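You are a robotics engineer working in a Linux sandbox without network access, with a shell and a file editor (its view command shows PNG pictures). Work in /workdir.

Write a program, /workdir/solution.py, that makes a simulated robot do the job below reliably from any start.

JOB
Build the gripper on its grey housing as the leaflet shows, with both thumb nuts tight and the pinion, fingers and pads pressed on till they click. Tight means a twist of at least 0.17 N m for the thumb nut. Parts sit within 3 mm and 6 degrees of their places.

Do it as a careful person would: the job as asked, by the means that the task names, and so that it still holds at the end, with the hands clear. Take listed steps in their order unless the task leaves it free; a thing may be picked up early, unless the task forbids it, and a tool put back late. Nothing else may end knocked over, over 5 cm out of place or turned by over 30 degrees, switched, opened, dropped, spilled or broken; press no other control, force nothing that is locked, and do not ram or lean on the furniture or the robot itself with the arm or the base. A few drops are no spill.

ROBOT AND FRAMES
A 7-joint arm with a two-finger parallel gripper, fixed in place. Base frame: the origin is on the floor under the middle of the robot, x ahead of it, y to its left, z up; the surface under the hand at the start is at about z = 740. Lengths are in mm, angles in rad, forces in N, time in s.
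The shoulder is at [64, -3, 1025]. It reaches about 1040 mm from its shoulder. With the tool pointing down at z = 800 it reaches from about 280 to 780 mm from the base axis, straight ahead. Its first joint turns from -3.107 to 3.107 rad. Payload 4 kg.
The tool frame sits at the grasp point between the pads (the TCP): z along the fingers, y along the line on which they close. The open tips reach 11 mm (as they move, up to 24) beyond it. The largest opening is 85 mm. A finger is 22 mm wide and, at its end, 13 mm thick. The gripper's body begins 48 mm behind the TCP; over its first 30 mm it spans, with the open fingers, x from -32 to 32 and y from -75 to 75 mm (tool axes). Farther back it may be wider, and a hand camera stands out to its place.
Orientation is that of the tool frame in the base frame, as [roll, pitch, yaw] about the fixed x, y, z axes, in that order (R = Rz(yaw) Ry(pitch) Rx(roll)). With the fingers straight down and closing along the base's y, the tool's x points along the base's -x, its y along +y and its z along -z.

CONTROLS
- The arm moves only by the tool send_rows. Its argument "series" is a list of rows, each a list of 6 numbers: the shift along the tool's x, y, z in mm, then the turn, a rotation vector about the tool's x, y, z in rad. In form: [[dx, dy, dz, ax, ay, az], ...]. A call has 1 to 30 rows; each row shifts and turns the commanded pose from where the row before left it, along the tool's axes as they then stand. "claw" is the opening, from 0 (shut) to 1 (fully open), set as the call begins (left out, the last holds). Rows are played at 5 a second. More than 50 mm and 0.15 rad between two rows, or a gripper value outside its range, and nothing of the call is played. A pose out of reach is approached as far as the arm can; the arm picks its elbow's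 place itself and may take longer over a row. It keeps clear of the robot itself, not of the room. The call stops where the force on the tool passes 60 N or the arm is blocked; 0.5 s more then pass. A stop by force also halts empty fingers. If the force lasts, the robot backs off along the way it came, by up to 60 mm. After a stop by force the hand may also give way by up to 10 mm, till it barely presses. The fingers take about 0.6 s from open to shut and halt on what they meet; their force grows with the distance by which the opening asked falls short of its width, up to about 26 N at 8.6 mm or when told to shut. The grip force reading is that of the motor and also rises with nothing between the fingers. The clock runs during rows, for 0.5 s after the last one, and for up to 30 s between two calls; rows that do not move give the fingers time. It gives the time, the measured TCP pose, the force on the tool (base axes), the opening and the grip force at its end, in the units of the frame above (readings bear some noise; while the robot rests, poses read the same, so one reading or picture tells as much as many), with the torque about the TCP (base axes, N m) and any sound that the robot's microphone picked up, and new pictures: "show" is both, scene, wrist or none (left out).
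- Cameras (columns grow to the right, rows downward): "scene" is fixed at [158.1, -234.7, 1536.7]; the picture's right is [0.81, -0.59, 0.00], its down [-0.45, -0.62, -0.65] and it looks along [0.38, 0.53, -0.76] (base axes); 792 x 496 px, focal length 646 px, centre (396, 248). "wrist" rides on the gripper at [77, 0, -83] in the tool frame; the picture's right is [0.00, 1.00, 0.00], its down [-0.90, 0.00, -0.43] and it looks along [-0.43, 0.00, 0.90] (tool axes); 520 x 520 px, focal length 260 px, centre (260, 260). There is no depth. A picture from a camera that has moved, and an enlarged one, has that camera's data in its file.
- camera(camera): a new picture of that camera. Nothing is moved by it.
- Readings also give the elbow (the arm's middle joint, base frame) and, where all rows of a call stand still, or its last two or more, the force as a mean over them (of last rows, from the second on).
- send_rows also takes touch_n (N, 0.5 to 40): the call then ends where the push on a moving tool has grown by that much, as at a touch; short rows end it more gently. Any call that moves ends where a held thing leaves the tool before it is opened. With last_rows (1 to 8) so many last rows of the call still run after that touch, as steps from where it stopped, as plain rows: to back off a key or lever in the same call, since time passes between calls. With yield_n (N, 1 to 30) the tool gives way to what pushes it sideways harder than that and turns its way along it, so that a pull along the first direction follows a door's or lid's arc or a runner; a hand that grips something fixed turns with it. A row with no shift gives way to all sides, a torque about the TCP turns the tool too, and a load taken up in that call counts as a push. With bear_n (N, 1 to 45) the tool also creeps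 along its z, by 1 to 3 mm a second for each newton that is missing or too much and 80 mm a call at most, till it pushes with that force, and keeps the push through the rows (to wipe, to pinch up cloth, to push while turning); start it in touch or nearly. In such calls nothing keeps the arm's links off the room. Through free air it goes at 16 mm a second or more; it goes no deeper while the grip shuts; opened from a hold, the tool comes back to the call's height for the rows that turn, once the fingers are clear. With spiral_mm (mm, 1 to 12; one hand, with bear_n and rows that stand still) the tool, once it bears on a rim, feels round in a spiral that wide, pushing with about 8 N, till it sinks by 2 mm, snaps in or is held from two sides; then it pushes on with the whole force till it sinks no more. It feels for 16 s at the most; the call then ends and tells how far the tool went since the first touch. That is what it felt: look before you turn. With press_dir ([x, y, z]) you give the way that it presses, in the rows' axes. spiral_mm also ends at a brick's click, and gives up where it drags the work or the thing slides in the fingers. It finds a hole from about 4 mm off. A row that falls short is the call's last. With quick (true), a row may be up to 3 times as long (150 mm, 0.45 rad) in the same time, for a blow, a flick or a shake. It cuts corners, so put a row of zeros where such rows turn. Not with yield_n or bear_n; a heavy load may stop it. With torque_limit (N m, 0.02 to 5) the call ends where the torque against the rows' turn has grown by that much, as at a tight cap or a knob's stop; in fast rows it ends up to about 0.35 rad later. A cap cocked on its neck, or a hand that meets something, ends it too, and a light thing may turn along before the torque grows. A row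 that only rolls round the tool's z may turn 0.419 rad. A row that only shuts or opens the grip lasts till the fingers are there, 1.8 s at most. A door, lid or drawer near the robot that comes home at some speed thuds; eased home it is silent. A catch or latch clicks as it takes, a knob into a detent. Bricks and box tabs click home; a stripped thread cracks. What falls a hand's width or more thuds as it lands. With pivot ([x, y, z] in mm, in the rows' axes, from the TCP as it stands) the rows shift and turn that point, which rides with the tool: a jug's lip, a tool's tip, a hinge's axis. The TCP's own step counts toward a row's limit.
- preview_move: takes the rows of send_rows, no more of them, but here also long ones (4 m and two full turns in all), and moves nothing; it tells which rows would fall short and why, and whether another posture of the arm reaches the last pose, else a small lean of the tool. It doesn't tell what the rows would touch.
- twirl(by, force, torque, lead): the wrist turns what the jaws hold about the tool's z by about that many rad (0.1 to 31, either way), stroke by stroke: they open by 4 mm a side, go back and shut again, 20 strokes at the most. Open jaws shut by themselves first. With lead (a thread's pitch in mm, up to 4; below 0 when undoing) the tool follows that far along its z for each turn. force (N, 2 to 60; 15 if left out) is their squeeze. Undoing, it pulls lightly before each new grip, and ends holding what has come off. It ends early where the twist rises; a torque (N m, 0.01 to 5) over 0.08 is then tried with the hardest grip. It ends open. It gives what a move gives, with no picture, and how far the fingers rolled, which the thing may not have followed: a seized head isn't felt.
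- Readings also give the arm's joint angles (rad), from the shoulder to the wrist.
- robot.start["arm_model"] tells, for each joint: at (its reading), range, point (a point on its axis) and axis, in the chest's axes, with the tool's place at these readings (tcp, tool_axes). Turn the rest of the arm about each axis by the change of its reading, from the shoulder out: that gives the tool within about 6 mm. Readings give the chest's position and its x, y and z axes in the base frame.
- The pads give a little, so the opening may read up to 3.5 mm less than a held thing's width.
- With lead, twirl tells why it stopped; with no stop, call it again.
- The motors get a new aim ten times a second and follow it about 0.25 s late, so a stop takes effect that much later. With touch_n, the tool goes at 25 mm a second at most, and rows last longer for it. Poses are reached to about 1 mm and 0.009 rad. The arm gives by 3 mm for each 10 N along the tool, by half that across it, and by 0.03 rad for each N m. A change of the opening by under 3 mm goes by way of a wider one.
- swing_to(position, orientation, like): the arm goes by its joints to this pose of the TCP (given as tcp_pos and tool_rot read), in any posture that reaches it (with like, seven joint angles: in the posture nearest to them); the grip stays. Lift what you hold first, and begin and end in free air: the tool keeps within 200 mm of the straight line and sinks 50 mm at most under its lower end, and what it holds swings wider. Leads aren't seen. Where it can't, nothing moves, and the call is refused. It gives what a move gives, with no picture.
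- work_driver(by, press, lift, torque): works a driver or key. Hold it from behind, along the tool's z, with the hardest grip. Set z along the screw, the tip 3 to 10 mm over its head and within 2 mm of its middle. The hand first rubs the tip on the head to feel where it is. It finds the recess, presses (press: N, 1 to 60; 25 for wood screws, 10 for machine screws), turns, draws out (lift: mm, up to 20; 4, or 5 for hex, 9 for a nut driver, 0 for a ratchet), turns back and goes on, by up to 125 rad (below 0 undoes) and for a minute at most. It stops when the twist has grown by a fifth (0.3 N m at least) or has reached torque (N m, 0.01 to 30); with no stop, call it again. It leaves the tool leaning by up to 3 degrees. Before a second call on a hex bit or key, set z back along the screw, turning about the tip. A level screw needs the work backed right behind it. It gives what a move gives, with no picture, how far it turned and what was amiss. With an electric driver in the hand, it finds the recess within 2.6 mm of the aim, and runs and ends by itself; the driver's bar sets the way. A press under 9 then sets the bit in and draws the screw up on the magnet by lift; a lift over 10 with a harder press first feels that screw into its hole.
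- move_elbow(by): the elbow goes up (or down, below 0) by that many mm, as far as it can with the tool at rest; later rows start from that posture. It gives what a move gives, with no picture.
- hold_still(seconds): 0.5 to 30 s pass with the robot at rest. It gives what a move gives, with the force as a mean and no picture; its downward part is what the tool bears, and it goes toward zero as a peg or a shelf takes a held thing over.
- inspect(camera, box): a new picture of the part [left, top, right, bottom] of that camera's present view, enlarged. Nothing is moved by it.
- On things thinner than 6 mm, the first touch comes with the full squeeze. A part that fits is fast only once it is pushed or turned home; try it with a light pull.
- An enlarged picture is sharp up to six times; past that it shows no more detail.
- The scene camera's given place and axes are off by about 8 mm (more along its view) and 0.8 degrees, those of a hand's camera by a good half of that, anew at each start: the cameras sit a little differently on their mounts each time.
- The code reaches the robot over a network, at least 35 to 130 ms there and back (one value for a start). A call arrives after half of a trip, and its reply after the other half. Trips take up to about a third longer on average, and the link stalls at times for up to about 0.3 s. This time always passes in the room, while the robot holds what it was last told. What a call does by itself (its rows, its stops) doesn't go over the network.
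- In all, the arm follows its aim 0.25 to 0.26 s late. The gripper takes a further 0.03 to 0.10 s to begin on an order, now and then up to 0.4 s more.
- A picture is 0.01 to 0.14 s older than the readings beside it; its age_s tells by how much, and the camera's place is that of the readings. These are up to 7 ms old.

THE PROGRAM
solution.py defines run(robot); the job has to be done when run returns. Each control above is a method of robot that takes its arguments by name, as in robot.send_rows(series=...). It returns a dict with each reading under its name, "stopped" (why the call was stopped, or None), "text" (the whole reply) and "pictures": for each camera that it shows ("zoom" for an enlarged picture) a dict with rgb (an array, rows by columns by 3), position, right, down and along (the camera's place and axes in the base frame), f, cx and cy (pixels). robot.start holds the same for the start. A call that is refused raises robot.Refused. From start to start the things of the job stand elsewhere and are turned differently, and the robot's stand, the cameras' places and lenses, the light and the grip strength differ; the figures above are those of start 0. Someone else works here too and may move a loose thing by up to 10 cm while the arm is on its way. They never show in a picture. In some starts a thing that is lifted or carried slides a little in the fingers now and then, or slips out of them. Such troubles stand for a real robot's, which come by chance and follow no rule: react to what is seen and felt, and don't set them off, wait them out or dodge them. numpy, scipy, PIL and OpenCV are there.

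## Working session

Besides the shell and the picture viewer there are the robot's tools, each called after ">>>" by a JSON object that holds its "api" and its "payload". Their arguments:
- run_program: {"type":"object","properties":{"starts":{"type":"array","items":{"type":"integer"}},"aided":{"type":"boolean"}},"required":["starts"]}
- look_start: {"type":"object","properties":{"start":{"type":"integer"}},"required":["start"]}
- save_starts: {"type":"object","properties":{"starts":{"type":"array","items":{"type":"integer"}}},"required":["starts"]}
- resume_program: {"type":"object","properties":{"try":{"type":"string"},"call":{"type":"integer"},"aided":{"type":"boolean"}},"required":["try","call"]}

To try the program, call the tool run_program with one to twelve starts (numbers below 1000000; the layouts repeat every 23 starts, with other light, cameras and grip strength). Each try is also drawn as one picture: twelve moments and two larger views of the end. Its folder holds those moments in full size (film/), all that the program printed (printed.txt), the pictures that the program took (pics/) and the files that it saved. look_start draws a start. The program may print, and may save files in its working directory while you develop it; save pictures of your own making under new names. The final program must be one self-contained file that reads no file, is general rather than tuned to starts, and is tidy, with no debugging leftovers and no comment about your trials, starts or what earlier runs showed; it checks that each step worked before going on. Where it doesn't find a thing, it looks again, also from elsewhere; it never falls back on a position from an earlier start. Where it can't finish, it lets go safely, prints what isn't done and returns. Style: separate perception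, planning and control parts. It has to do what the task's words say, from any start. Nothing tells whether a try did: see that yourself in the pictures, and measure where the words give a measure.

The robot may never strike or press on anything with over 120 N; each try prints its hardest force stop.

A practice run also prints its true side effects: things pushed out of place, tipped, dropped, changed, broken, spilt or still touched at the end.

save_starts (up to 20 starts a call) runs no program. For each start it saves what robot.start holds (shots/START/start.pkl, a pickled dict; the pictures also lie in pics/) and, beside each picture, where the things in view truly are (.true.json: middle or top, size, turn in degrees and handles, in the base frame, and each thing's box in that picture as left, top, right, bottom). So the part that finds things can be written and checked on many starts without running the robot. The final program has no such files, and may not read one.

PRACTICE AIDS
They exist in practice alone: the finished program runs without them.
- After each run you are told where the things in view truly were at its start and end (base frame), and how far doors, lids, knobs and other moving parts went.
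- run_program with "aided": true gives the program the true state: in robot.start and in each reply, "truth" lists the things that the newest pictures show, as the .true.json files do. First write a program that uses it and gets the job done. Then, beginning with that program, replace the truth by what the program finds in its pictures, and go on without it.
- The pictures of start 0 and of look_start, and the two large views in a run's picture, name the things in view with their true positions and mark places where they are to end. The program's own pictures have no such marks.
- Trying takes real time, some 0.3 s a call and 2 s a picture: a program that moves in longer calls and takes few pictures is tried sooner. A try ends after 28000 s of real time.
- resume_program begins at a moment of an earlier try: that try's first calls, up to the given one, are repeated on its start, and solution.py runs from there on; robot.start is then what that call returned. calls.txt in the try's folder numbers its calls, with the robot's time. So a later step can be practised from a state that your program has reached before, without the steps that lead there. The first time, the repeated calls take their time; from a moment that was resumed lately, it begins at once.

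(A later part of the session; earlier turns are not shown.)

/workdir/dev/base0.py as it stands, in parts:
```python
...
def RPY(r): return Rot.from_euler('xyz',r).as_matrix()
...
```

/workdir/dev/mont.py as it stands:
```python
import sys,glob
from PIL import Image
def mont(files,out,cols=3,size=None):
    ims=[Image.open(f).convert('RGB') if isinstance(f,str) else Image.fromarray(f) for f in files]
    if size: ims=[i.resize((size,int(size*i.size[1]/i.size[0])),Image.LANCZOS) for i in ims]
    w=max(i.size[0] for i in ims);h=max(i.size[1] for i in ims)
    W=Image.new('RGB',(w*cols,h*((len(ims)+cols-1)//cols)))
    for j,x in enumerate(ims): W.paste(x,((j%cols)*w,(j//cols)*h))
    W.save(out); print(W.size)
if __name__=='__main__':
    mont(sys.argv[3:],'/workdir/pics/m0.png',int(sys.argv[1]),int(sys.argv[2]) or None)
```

>>> {"api": "run_program", "payload": {"starts": [0], "aided": true}}

```text
start 0: the program ran to its end; ended at 297 s after 103 calls; force stops 0; side effects: none; picture: runs/006_start0/film.png
truly, at the start (base frame, mm): servo middle [670.0, 104.0, 764.0], turned 35.0 degrees; slotted cover middle [407.0, 291.0, 744.0], turned -11.0 degrees; toothed rack middle [542.0, 411.0, 757.0], turned 92.0 degrees; toothed rack middle [443.0, 130.0, 757.0], turned -150.0 degrees; pinion middle [655.0, 439.0, 749.0], turned 7.0 degrees; gripper finger middle [417.0, 553.0, 783.0], turned -137.0 degrees; rubber pad middle [479.0, 476.0, 752.0], turned -86.0 degrees; thumb nut middle [655.0, -7.0, 747.0], turned -10.0 degrees; gripper finger middle [518.0, 35.0, 783.0], turned 54.0 degrees; sensor pad middle [575.0, -100.0, 752.0], turned 160.0 degrees; thumb nut middle [610.0, 94.0, 747.0], turned 4.0 degrees
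truly, at the end (base frame, mm): servo middle [670.0, 104.0, 764.0], turned 35.0 degrees; slotted cover middle [407.0, 291.0, 744.0], turned -11.0 degrees; toothed rack middle [542.0, 411.0, 757.0], turned 92.0 degrees; toothed rack middle [443.0, 130.0, 757.0], turned -150.0 degrees; pinion middle [655.0, 439.0, 749.0], turned 7.0 degrees; rubber pad middle [479.0, 476.0, 752.0], turned -86.0 degrees; thumb nut middle [655.0, -7.0, 747.0], turned -10.0 degrees; gripper finger middle [518.0, 35.0, 783.0], turned 54.0 degrees; sensor pad middle [575.0, -100.0, 752.0], turned 160.0 degrees; thumb nut middle [610.0, 94.0, 747.0], turned 4.0 degrees; leaflet middle [875.0, 290.0, 873.0], turned -88.0 degrees
5   6.  915.1] err [ 0.41 -0.06 -0.47] [-0.0007 -0.0019  0.0035] None [ 0.12  0.43 -0.05  2.32 -0.56 -0.5  -2.84] [ 0.15  0.42  0.    2.32 -0.55 -0.48 -2.87] 209.2
swing [642.  -80.5 915.1] err [0.12 0.6  0.13] [-0.0013  0.004  -0.0037] None [-0.52  0.96 -0.01  1.09 -0.78  1.48 -1.  ] [-0.52  0.96  0.    1.09 -0.79  1.49 -0.99] 216.1
swing [667.9  66.5 915.1] err [-0.3  -0.02  0.13] [-0.0001 -0.0004 -0.0006] None [0.43 1.25 0.04 0.43 0.69 1.92 1.07] [0.43 1.26 0.   0.43 0.72 1.92 1.06] 222.9
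swing [563.3  97.3 910. ] err [-0.16  0.51 -0.3 ] [0.0021 0.0029 0.0001] None [ 0.21  0.6   0.03  1.48 -0.02  1.07 -2.37] [ 0.19  0.6   0.    1.48  0.    1.06 -2.39] 233.7
swing [474.1 -25.4 951.1] err [-0.22  0.19 -0.17] [-0.0038 -0.0002  0.0014] None [-0.65  0.41  0.01  2.11 -1.08  1.02 -0.75] [-0.66  0.41  0.    2.11 -1.08  1.02 -0.75] 239.2
no ik [578.35421679  -8.92337948 951.06577656]
no ik [561.97142723  95.3192203  951.06577656]
swing [457.6  78.8 951.1] err [ 0.22  0.47 -0.07] [ 0.0009 -0.0006  0.0021] None [ 0.76  0.33 -0.04  2.26  1.25  0.92  0.72] [0.8  0.33 0.   2.26 1.24 0.9  0.72] 246.8
swing [502.6 -73.7 879. ] err [ 0.06 -0.24 -0.2 ] [ 0.0008 -0.0024  0.0001] None [-0.16  0.52  0.01  1.75 -0.01  0.87 -0.17] [-0.17  0.52  0.    1.75  0.    0.87 -0.18] 251.3
no ik [ 645.14347354 -125.5301365   920.06577656]
swing [600.6 -29.9 920.1] err [ 0.41  0.08 -0.07] [ 0.0015 -0.0017 -0.0027] None [0.3  1.02 0.01 0.94 0.64 1.73 0.85] [0.29 1.02 0.   0.95 0.66 1.73 0.85] 255.1
no ik [504.89727607 -74.35818167 920.06577656]
swing [ 549.5 -170.2  920.1] err [-3.53 43.36  3.03] [-0.0989 -0.0335  0.1931] the arm was blocked (forearm on something outside); the commanded pose is now the measured one [-0.65  0.78  0.    1.4  -0.69  1.4  -0.77] [-0.76  0.83  0.    1.37 -0.77  1.43 -0.85] 261.3
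swing [686.8  99.4 874. ] err [-0.01  0.13 -0.3 ] [ 0.0005  0.002  -0.0032] None [-0.    0.96 -0.42  0.94  0.35  1.3   2.87] [-0.    0.96 -0.4   0.95  0.34  1.29  2.88] 272.6
swing [535.5  88.8 915.1] err [ 0.36 -0.29 -0.67] [-0.0048 -0.0024  0.0011] None [-0.06  0.42 -0.44  2.43  2.57  0.62  0.44] [-0.03  0.41 -0.4   2.43  2.58  0.6   0.41] 280.4
swing [615.1  19.5 915.1] err [-0.15  0.27 -0.17] [-0.0032  0.0022  0.0035] None [-0.36  0.93 -0.02  1.16 -0.74  1.5  -0.92] [-0.36  0.93  0.    1.17 -0.75  1.51 -0.91] 290.9
swing [604.7 168.5 915.1] err [-0.33  0.04  0.33] [ 0.0022 -0.0022 -0.0017] None [ 0.64  1.06 -0.02  0.86  0.7   1.73  0.91] [0.65 1.07 0.   0.86 0.69 1.73 0.92] 297.0
```

View /workdir/runs/006_start0/film.png

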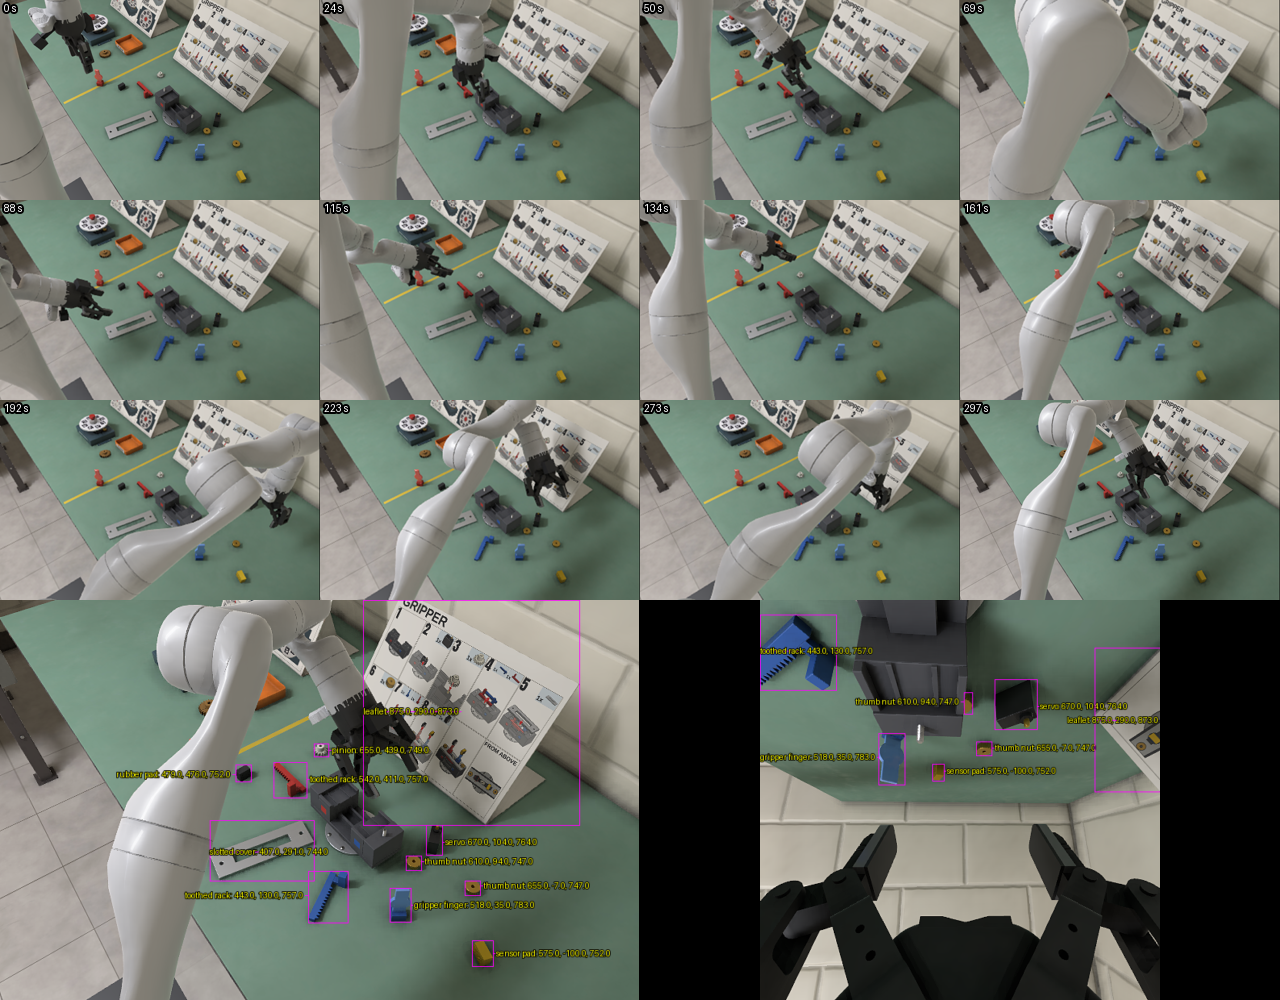

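```bash
cd /workdir; ls runs/006_start0/film; grep -n -c "no ik" runs/006_start0/printed.txt; grep -v None runs/006_start0/printed.txt | cut -c1-150; python3 -c "
import pickle
L=pickle.load(open('runs/006_start0/log.pkl','rb'))
print([(i,z['name']) for i,z in enumerate(L)]); z=L[0]; print({k:v for k,v in z.items() if k!='rgb'})"
```

```text
00_0s.png
01_24s.png
02_50s.png
03_69s.png
04_88s.png
05_115s.png
06_134s.png
07_161s.png
08_192s.png
09_223s.png
10_273s.png
11_297s.png
20
no ik [547.90169323 224.9953786  965.92040307]
no ik [546.93333107 227.16381051 965.92040307]
no ik [712.7659795   42.82021782 932.06577656]
no ik [731.21381847 146.71724684 932.06577656]
no ik [480.2509072  276.64035712 912.06577656]
no ik [421.18460708 364.28500305 912.06577656]
no ik [616.60170447 413.54567079 925.06577656]
no ik [539.51373735 485.603708   925.06577656]
no ik [507.64457489 167.32256271 925.06577656]
no ik [378.29606521  92.78044099 925.06577656]
no ik [731.42605368 448.38393944 876.        ]
no ik [645.84405162 513.08146434 917.06577656]
no ik [471.59198879 603.90785313 951.06577656]
no ik [366.13563607 607.63251076 951.06577656]
no ik [473.79301927 550.46329365 920.06577656]
no ik [553.45912358 481.26627619 920.06577656]
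no ik [578.35421679  -8.92337948 951.06577656]
no ik [561.97142723  95.3192203  951.06577656]
no ik [ 645.14347354 -125.5301365   920.06577656]
no ik [504.89727607 -74.35818167 920.06577656]
swing [ 549.5 -170.2  920.1] err [-3.53 43.36  3.03] [-0.0989 -0.0335  0.1931] the arm was blocked (forearm on something outside); the commanded pose 
[(0, 'housing'), (1, 'housing'), (2, 'housing'), (3, 'housing'), (4, 'housing'), (5, 'housing'), (6, 'housing'), (7, 'housing'), (8, 'housing'), (9, 'housing'), (10, 'housing'), (11, 'housing'), (12, 'housing'), (13, 'housing'), (14, 'housing'), (15, 'housing'), (16, 'housing'), (17, 'housing'), (18, 'housing'), (19, 'housing'), (20, 'housing'), (21, 'housing'), (22, 'housing'), (23, 'housing'), (24, 'housing'), (25, 'housing'), (26, 'housing'), (27, 'housing'), (28, 'servo'), (29, 'servo'), (30, 'servo'), (31, 'slotted cover'), (32, 'slotted cover'), (33, 'slotted cover'), (34, 'toothed rack'), (35, 'toothed rack'), (36, 'toothed rack'), (37, 'toothed rack'), (38, 'toothed rack'), (39, 'toothed rack'), (40, 'pinion'), (41, 'pinion'), (42, 'gripper finger'), (43, 'gripper finger'), (44, 'gripper finger'), (45, 'rubber pad'), (46, 'rubber pad'), (47, 'rubber pad'), (48, 'thumb nut'), (49, 'thumb nut'), (50, 'thumb nut'), (51, 'thumb nut'), (52, 'gripper finger'), (53, 'gripper finger'), (54, 'gripper finger'), (55, 'sensor pad'), (56, 'sensor pad'), (57, 'sensor pad'), (58, 'thumb nut'), (59, 'thumb nut'), (60, 'thumb nut'), (61, 'thumb nut')]
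{'position': array([ 545.5,  226.6, 1030.8]), 'right': array([-9.97e-02,  9.95e-01,  2.00e-04]), 'down': array([0.8994, 0.09  , 0.4278]), 'along': array([ 0.4257,  0.0429, -0.9039]), 'f': 492.6, 'cx': 260.0, 'cy': 493.4, 'age_s': 0.053, 'name': 'housing', 'tcp': array([621.7, 232.4, 946.9]), 'R': array([[-9.95032311e-01, -9.94310281e-02, -4.91627573e-03],
       [-9.94268542e-02,  9.95044280e-01, -1.08685513e-03],
       [ 4.99997917e-03, -5.92646147e-04, -9.99987324e-01]]), 'box': [123, 0, 397, 273]}
```

```bash
cd /workdir; cp runs/006_start0/log.pkl dev/survey0.pkl; python3 -c "
import pickle,sys
sys.path.insert(0,'dev')
from mont import mont
L=pickle.load(open('dev/survey0.pkl','rb'))
mont([L[i]['rgb'] for i in (28,29,30,34,35,36,40,41,48)],'pics/m0.png',3)
mont([L[i]['rgb'] for i in (42,43,44,52,53,54,45,46,47,55,56,57)],'pics/m1.png',3)
"
```

```text
(1560, 1560)
(1560, 2080)
```

View /workdir/pics/m0.png

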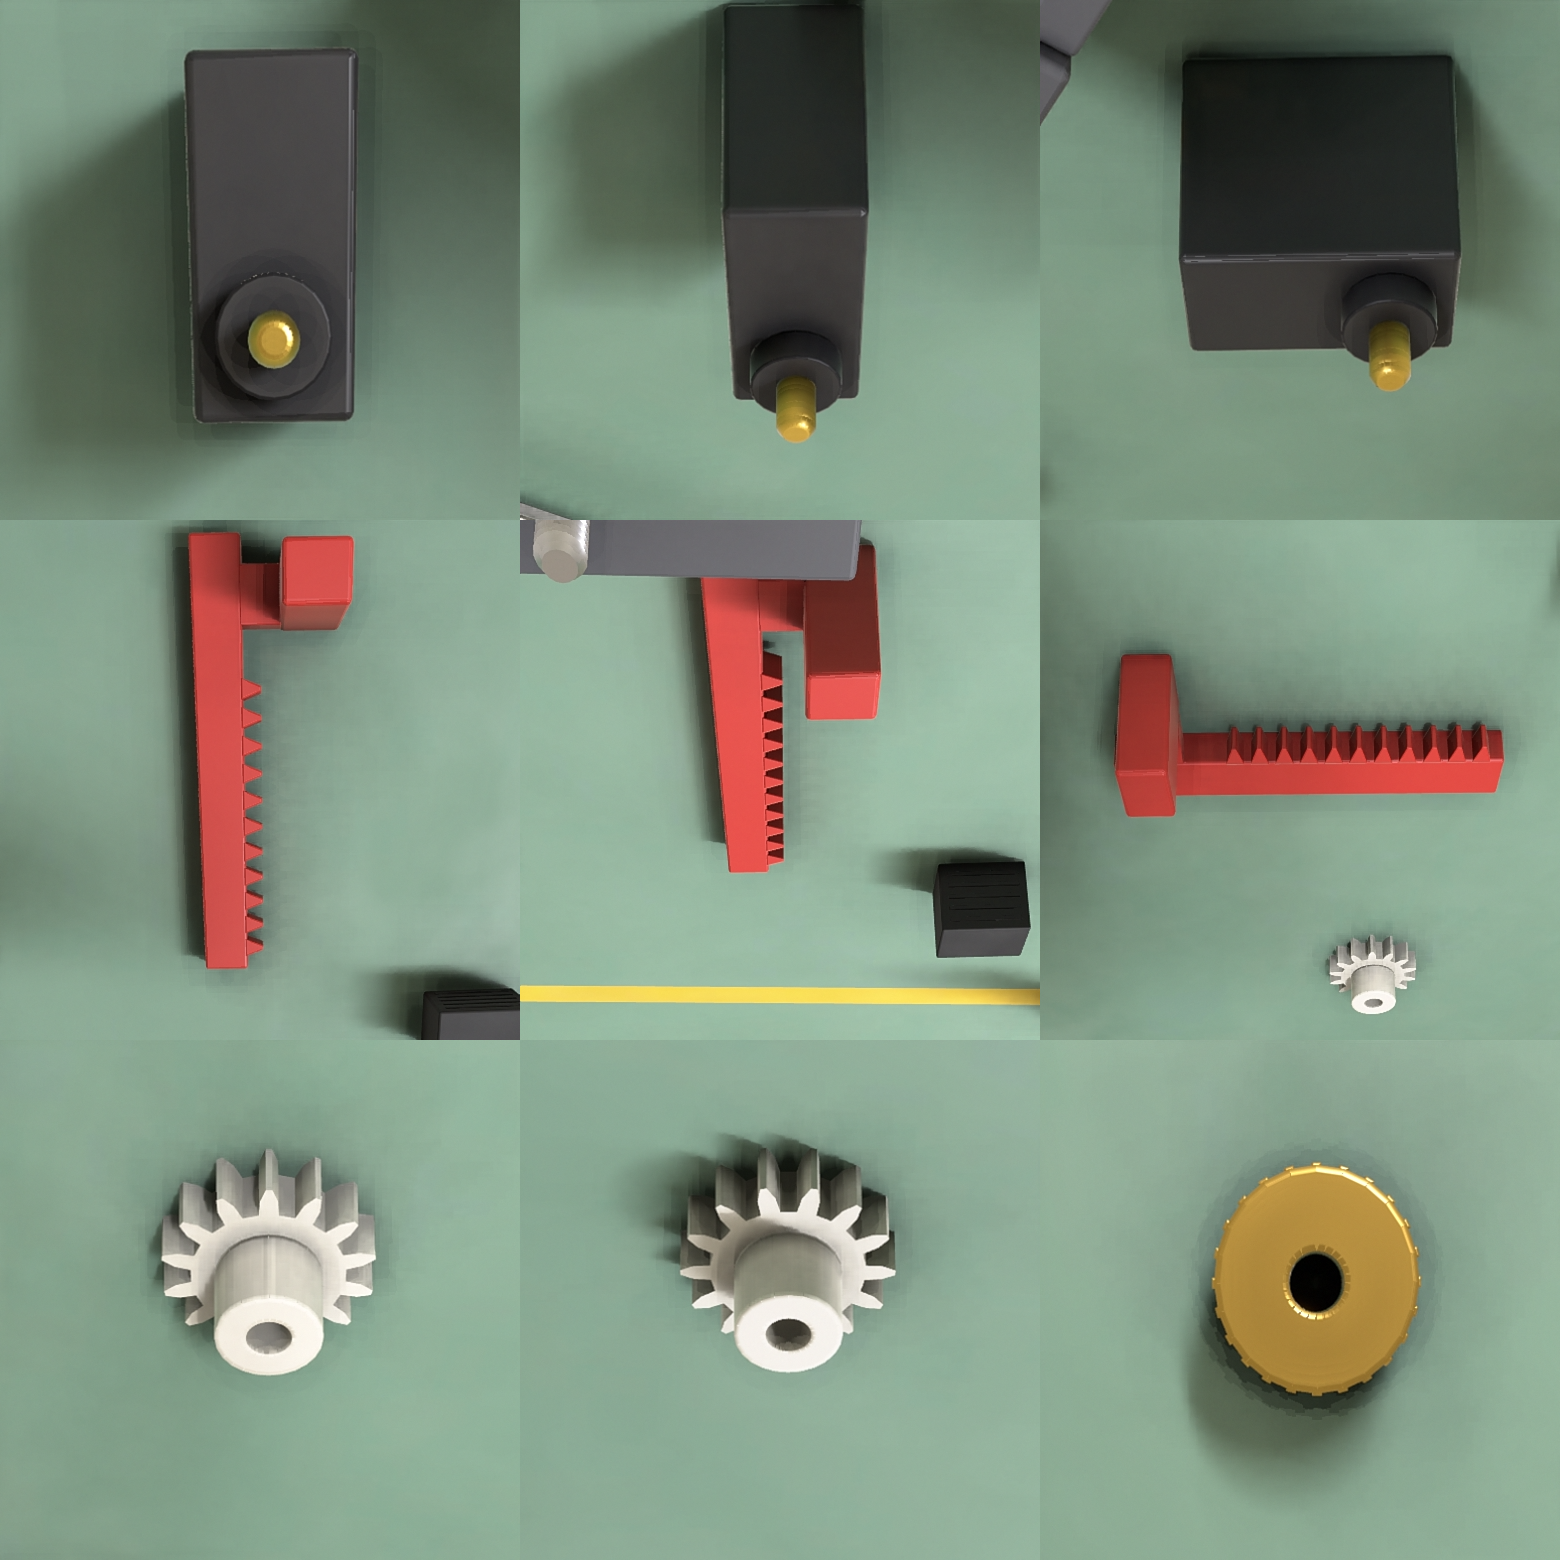

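View /workdir/pics/m1.png

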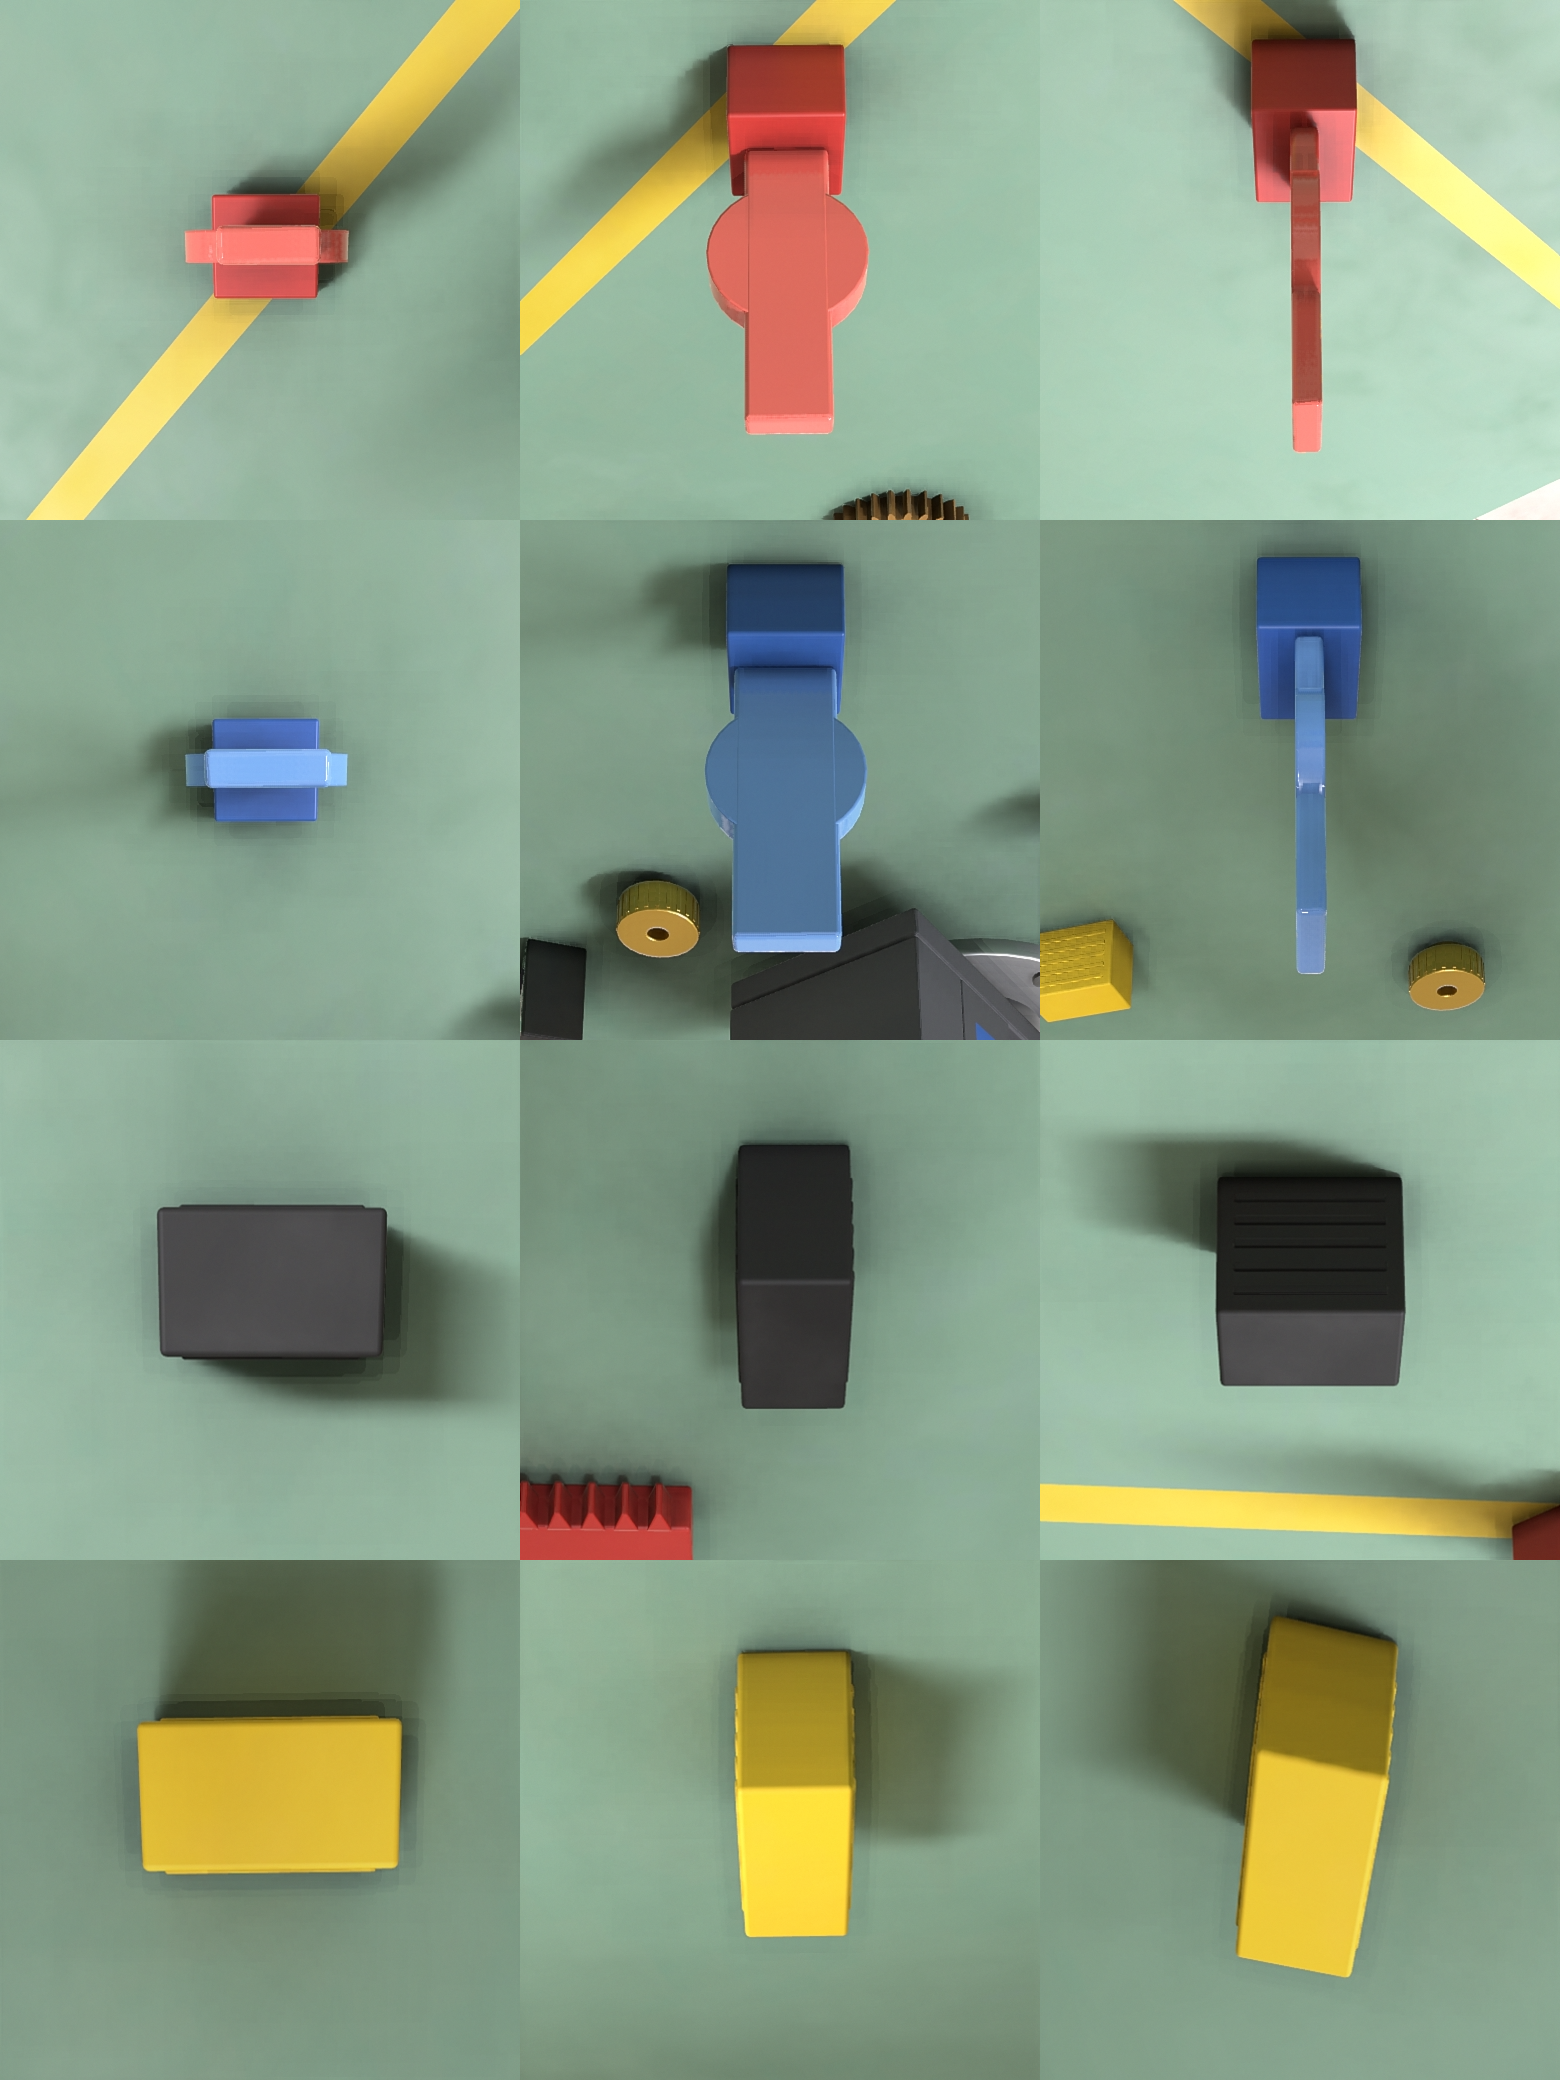

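```bash
cd /workdir; cat > dev/ortho.py <<'E'
import numpy as np,cv2
def proj(z,P):
    q=(P-z['position'])@np.array([z['right'],z['down'],z['along']]).T
    return q[...,:2]/q[...,2:]*z['f']+[z['cx'],z['cy']]
def ortho(z,o,ex,ey,rx,ry,s=5,grid=10,gain=1):
    X,Y=np.meshgrid(np.arange(rx[0],rx[1],1/s),np.arange(ry[1],ry[0],-1/s))
    P=np.array(o)+X[...,None]*np.array(ex)+Y[...,None]*np.array(ey)
    u=(proj(z,P)-.5).astype(np.float32)
    im=cv2.remap(z['rgb'],u[...,0],u[...,1],cv2.INTER_CUBIC)
    im=np.clip(im*float(gain),0,255).astype(np.uint8)
    if grid:
        for x in range(int(np.ceil(rx[0]/grid))*grid,int(rx[1]),grid):
            c=int(round((x-rx[0])*s)); im[::6,c]=(255,255,0); cv2.putText(im,str(x),(c+1,10),0,.35,(255,0,255))
        for y in range(int(np.ceil(ry[0]/grid))*grid,int(ry[1]),grid):
            r=min(im.shape[0]-1,int(round((ry[1]-y)*s))); im[r,::6]=(255,255,0); cv2.putText(im,str(y),(0,r-1),0,.35,(255,0,255))
    return im
E
python3 -c "
import pickle,sys,numpy as np
sys.path.insert(0,'dev')
from mont import mont
from ortho import *
from scipy.optimize import least_squares
L=pickle.load(open('dev/survey0.pkl','rb'))
mont([np.clip(L[i]['rgb']*1.5,0,255).astype('uint8') for i in (0,4,8,16,20,24)],'pics/m0.png',3)
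"
```

```text
(1560, 1040)
```

View /workdir/pics/m0.png

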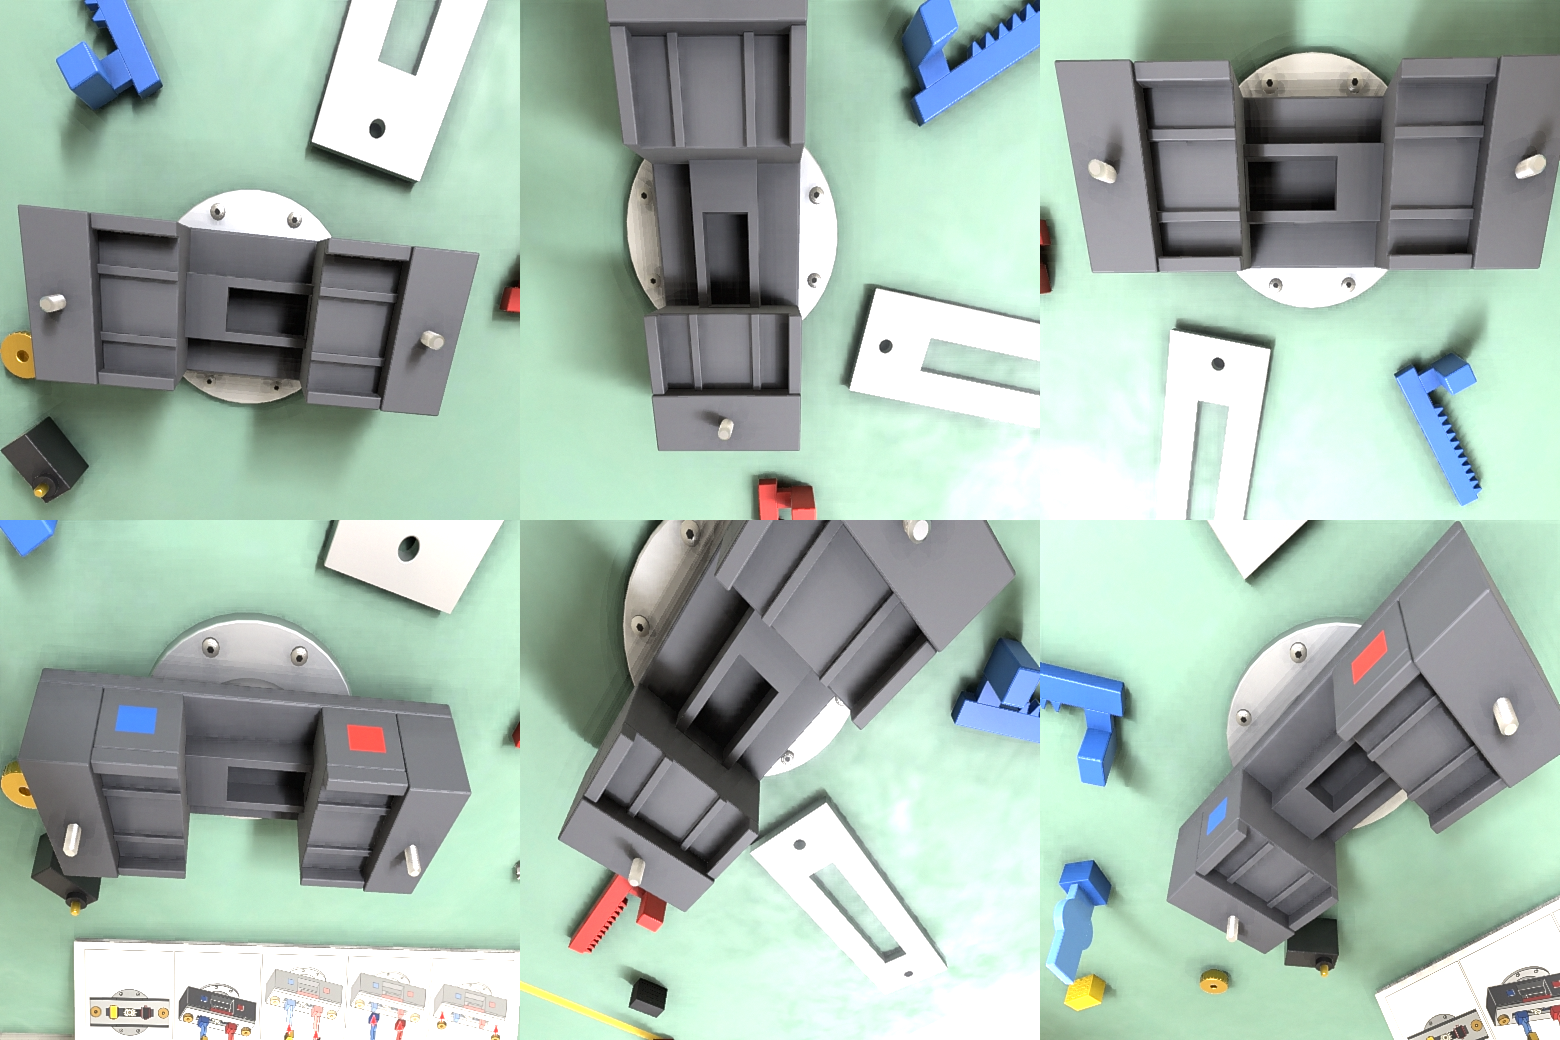

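```bash
cd /workdir; cat > dev/tri.py <<'E'
import pickle,numpy as np
from scipy.optimize import least_squares
from scipy.spatial.transform import Rotation as Rot
L=pickle.load(open('dev/survey0.pkl','rb'))
off={0:(0,0),4:(520,0),8:(1040,0),16:(0,520),20:(520,520),24:(1040,520)}
pts=dict(A={0:(19,206),8:(1540,268),16:(20,760),20:(1014,573),24:(1168,900)},
B={0:(479,253),4:(800,450),8:(1091,271),16:(470,793),20:(684,911)},
C={0:(437,415),4:(659,450),8:(1056,61),16:(412,893),20:(559,838)},
D={0:(435,342),4:(724,431),8:(1097,170),16:(414,872),20:(635,879),24:(1510,724)},
E={0:(47,304),8:(1537,165),16:(70,850),24:(1231,936)},
F={0:(228,288),4:(748,213),8:(1336,211),16:(228,766),20:(777,690),24:(1307,788)},
G={0:(227,331),4:(704,213),8:(1336,156),20:(744,654),24:(1334,811)},
H={0:(413,247),4:(800,395),8:(1157,271),16:(407,786),24:(1417,669)},
I={0:(329,239),8:(1237,269),16:(319,778),24:(1336,734)},
Lb={16:(187,704),0:(189,226)},
M={0:(218,211),4:(816,194),8:(1350,285),16:(211,647)},
Rib={0:(317,283),8:(1241,221),4:(760,314)},
RedM={16:(366,738),24:(1370,656)},BlueM={16:(136,719),24:(1217,816)},
Pw={0:(188,273),4:(757,160),8:(1382,221)},
)
def f(x):
    r=[];dR=Rot.from_rotvec(x[3:6]/1000).as_matrix()
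    for k,(n,o) in enumerate(pts.items()):
        for v,u in o.items():
            z=L[v];R=np.array([z['right'],z['down'],z['along']]).T
            q=(R@dR).T@(x[6+3*k:9+3*k]-z['position']-R@x[:3])
            r+=list(q[:2]/q[2]*z['f']+[z['cx'],z['cy']]-np.array(u)+off[v])
    return np.array(r)
s=least_squares(f,np.r_[np.zeros(6),[545,225,800]*len(pts)],loss='soft_l1')
print(s.x[:6],np.std(s.fun));P=dict(zip(pts,s.x[6:].reshape(-1,3)))
o=(P['D']+P['E'])/2;ex=P['E']-P['D'];print(o,ex);ex[2]=0;ex/=np.linalg.norm(ex);ey=np.cross([0,0,1],ex)
for n,p in P.items():print(n,np.round([(p-o)@ex,(p-o)@ey,p[2]-740],1))
E
python3 dev/tri.py
```

```text
[  0.6981335   24.65420094 -50.26238065 -10.63192575  -6.38519611
  -3.7509127 ] 1.4389977965587806
[577.46655376 221.27143028 833.26864875] [   0.97958667 -191.09544056    1.80464657]
A [112.  -40.3  77.1]
B [-111.6  -41.1   76.9]
C [-111.7   41.2   76.7]
D [-95.5  -0.   92.4]
E [95.5 -0.  94.2]
F [ 12.6 -11.6  35.6]
G [12.3 12.4 35.1]
H [-77.9 -40.9  79.8]
I [-36.9 -40.7  74.4]
Lb [ 36.3 -41.4  28.9]
M [ 24.4 -52.1  -3. ]
Rib [-27.  -23.4 149.7]
RedM [-59.9 -40.9  41.9]
BlueM [ 60.1 -41.9  44.1]
Pw [  75.7   -3.8 -246.5]
```

```bash
cd /workdir; sed -i 's/^Rib=.*//; s/^Pw=.*//' dev/tri.py; sed -i "s/s=least_squares(f,\(.*\),loss='soft_l1')/s=least_squares(f,\1,x_scale='jac')/" dev/tri.py; python3 dev/tri.py; python3 - <<'E'
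import pickle,numpy as np
L=pickle.load(open('/workdir/dev/survey0.pkl','rb'))
for i in (0,4,8,12,16,20,24):
    z=L[i];R=np.array([z['right'],z['down'],z['along']]).T
    print(z['R'].T@(z['position']-z['tcp']), (z['R'].T@R).round(4).ravel())
E
```

```text
[ -0.97754729   9.75198138 -17.93075569  -8.49766239   1.61171965
  -6.29745077] 1.3907427873909781
[573.56116842 222.15374518 829.30800891] [   1.76264113 -167.27329269    1.47460621]
A [ 98.  -35.2  75. ]
B [-97.7 -36.2  74.8]
C [-97.8  36.   74.6]
D [-83.6  -0.   88.6]
E [83.6 -0.  90. ]
F [ 11.  -10.3  38.5]
G [11.  10.6 38.1]
H [-68.6 -35.6  75.7]
I [-31.9 -35.5  72.4]
Lb [ 31.9 -36.4  33.1]
M [ 21.5 -45.7   5. ]
RedM [-52.4 -36.   44.2]
BlueM [ 52.7 -36.5  46. ]
[ 76.81763614   1.75566451 -83.51801255] [ 3.000e-04 -9.017e-01 -4.324e-01  1.000e+00 -1.000e-04  9.000e-04
 -8.000e-04 -4.323e-01  9.017e-01]
[ 75.30021665  -0.21448159 -83.59976896] [ 2.000e-04 -9.021e-01 -4.314e-01  1.000e+00  7.000e-04 -1.200e-03
  1.500e-03 -4.314e-01  9.021e-01]
[ 76.997446    -1.4869823  -83.49773765] [-3.000e-04 -9.040e-01 -4.277e-01  1.000e+00  1.000e-04 -9.000e-04
  9.000e-04 -4.277e-01  9.040e-01]
[ 78.46645317   0.13863863 -83.24329706] [ 1.000e-04 -9.025e-01 -4.307e-01  1.000e+00 -1.000e-03  2.000e-03
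 -2.200e-03 -4.307e-01  9.025e-01]
[ 76.3931766    1.56167937 -83.3008627 ] [-4.000e-04 -9.019e-01 -4.318e-01  9.999e-01 -1.100e-03  1.400e-03
 -1.700e-03 -4.319e-01  9.019e-01]
[ 76.03191948  -0.94541231 -82.79289472] [ 5.000e-04 -9.029e-01 -4.298e-01  1.000e+00  1.100e-03 -9.000e-04
  1.300e-03 -4.299e-01  9.029e-01]
[ 77.75132243   1.32651471 -84.25860324] [-6.000e-04 -9.025e-01 -4.306e-01  1.000e+00 -1.100e-03  1.200e-03
 -1.500e-03 -4.306e-01  9.026e-01]
```

```bash
cd /workdir; python3 - <<'E'
import pickle,numpy as np,sys
sys.path.insert(0,'dev')
from base0 import *
from scipy.optimize import least_squares
L=pickle.load(open('/workdir/dev/survey0.pkl','rb'))
L=L[0:28:4]+L[28:]
def f(x):
    r=[]
    for z in L:
        R=np.array([z['right'],z['down'],z['along']]).T
        r.append(np.r_[z['position']-z['tcp']-z['R']@x[:3]-x[3:6],1000*Rot.from_matrix(R@(Rot.from_rotvec(x[6:9]/1000).as_matrix()@z['R']@Rot.from_rotvec(x[9:12]/1000).as_matrix()@CAMR).T).as_rotvec()])
    return np.ravel(r)
s=least_squares(f,np.zeros(12));print(s.x.round(2),s.fun.reshape(-1,6).std(0).round(2))
for i in range(23):
    d=pickle.load(open(f'shots/{i}/start.pkl','rb'));z=d['pictures']['wrist'];R=RPY(d['tool_rot'])
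    Rc=np.array([z['right'],z['down'],z['along']]).T
    m=d['arm_model']
    print(i,(R.T@(z['position']-d['tcp_pos'])).round(1),(1000*Rot.from_matrix(Rc@(R@CAMR).T).as_rotvec()).round(1),(np.array(m['tcp'])+d['chest position']-d['tcp_pos']).round(1))
E
```

```text
[ 7.696e+01  2.000e-02 -8.302e+01  6.000e-02  1.610e+00  5.200e-01
  8.300e-01 -1.850e+00  4.200e-01 -2.000e-02  1.850e+00  8.000e-02] [0.16 0.17 0.18 0.55 0.58 0.73]
0 [ 77.    1.6 -83.7] [ 1.3 -0.   0.8] [ 0.1  0.  -0.2]
1 [ 78.2   0.2 -83.4] [1.1 3.1 1. ] [-0.1  0.   0. ]
2 [ 78.1   1.2 -83.5] [0.  2.5 1.2] [-0.1 -0.1  0.2]
3 [ 77.4   1.3 -83.4] [-1.1  1.7 -0.6] [0.1 0.  0. ]
4 [ 76.7   1.8 -83.4] [-0.1  2.6  1.3] [ 0.1  0.1 -0.2]
5 [ 75.6   1.2 -83.4] [-1.5  2.1  0.1] [-0.1  0.1  0. ]
6 [ 78.1  -0.6 -83.6] [-1.   2.2  0.1] [-0.1 -0.3  0.1]
7 [ 76.6  -1.5 -83.5] [-3.7  1.5 -0.1] [-0.3 -0.2  0.1]
8 [ 75.1   0.3 -83.5] [-1.2  2.5  0.1] [-0.1  0.1  0. ]
9 [ 78.6   1.  -83.5] [0.3 2.6 0.3] [-0.1  0.2 -0.2]
10 [ 78.6   0.8 -83.5] [-0.7  1.7 -0.4] [0.  0.1 0.1]
11 [ 76.7   1.4 -83.9] [1.6 1.6 1. ] [-0.3  0.   0. ]
12 [ 78.2  -0.4 -83.6] [0.4 2.2 0. ] [0.1 0.  0. ]
13 [ 76.3  -1.3 -83.2] [-1.7  2.4  0.9] [ 0.2  0.1 -0.2]
14 [ 78.   -1.2 -83.4] [-1.6  2.3  1.8] [ 0.3  0.2 -0.2]
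15 [ 76.6  -0.9 -83.4] [-0.5  0.8 -0.1] [0.  0.  0.1]
16 [ 76.9   1.3 -83.4] [1.8 0.2 0.1] [ 0.3  0.2 -0.1]
17 [ 76.   -0.5 -83.3] [ 0.4  2.3 -0.2] [-0.2  0.1  0.1]
18 [ 75.8  -1.8 -84.1] [0.6 2.  0. ] [0.  0.  0.3]
19 [ 78.2   0.4 -83.5] [-0.3  2.6  1.5] [-0.1  0.   0. ]
20 [ 78.1  -0.3 -83.4] [2.1 2.  0.5] [ 0.3 -0.1  0.1]
21 [ 76.1   1.5 -83.5] [-1.2  0.1 -1.8] [0. 0. 0.]
22 [ 75.8   0.2 -83.7] [-0.6  0.5  1.3] [-0.1  0.   0.2]
```

```bash
cd /workdir; sed -i 's/    return np.array(r)/    return np.r_[r,(x[1]*-.9-x[2]*.43)*0, (-.43*x[1]+.9*x[2])*10]/' dev/tri.py; sed -i "s/^RedM=/K={16:(43,669),24:(1560,700)},RedM=/; s/K={16:(43,669),24:(1560,700)},//" dev/tri.py;  python3 dev/tri.py; python3 -c "
import pickle,sys,numpy as np
sys.path.insert(0,'dev')
from mont import mont
L=pickle.load(open('dev/survey0.pkl','rb'))
mont([np.clip(L[i]['rgb']*1.7,0,255).astype('uint8') for i in (17,18,19,10,22,27)],'pics/m0.png',3)
"
```

```text
[-0.85890213  0.97904142  0.46735286 -8.18966629  1.75328304 -6.93365147] 1.3804955010190243
[571.26632321 222.57465908 826.98615069] [   1.68931292 -153.67045056    1.45469212]
A [ 90.1 -32.3  73.9]
B [-89.7 -33.2  73.7]
C [-89.8  33.1  73.5]
D [-76.8  -0.   86.3]
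E [76.8 -0.  87.7]
F [10.1 -9.4 40.3]
G [10.1  9.8 39.9]
H [-63.  -32.7  74.4]
I [-29.3 -32.6  71.4]
Lb [ 29.3 -33.5  35.5]
M [ 19.7 -42.    9.6]
RedM [-48.2 -33.1  45.5]
BlueM [ 48.4 -33.5  47.2]
(1560, 1040)
```

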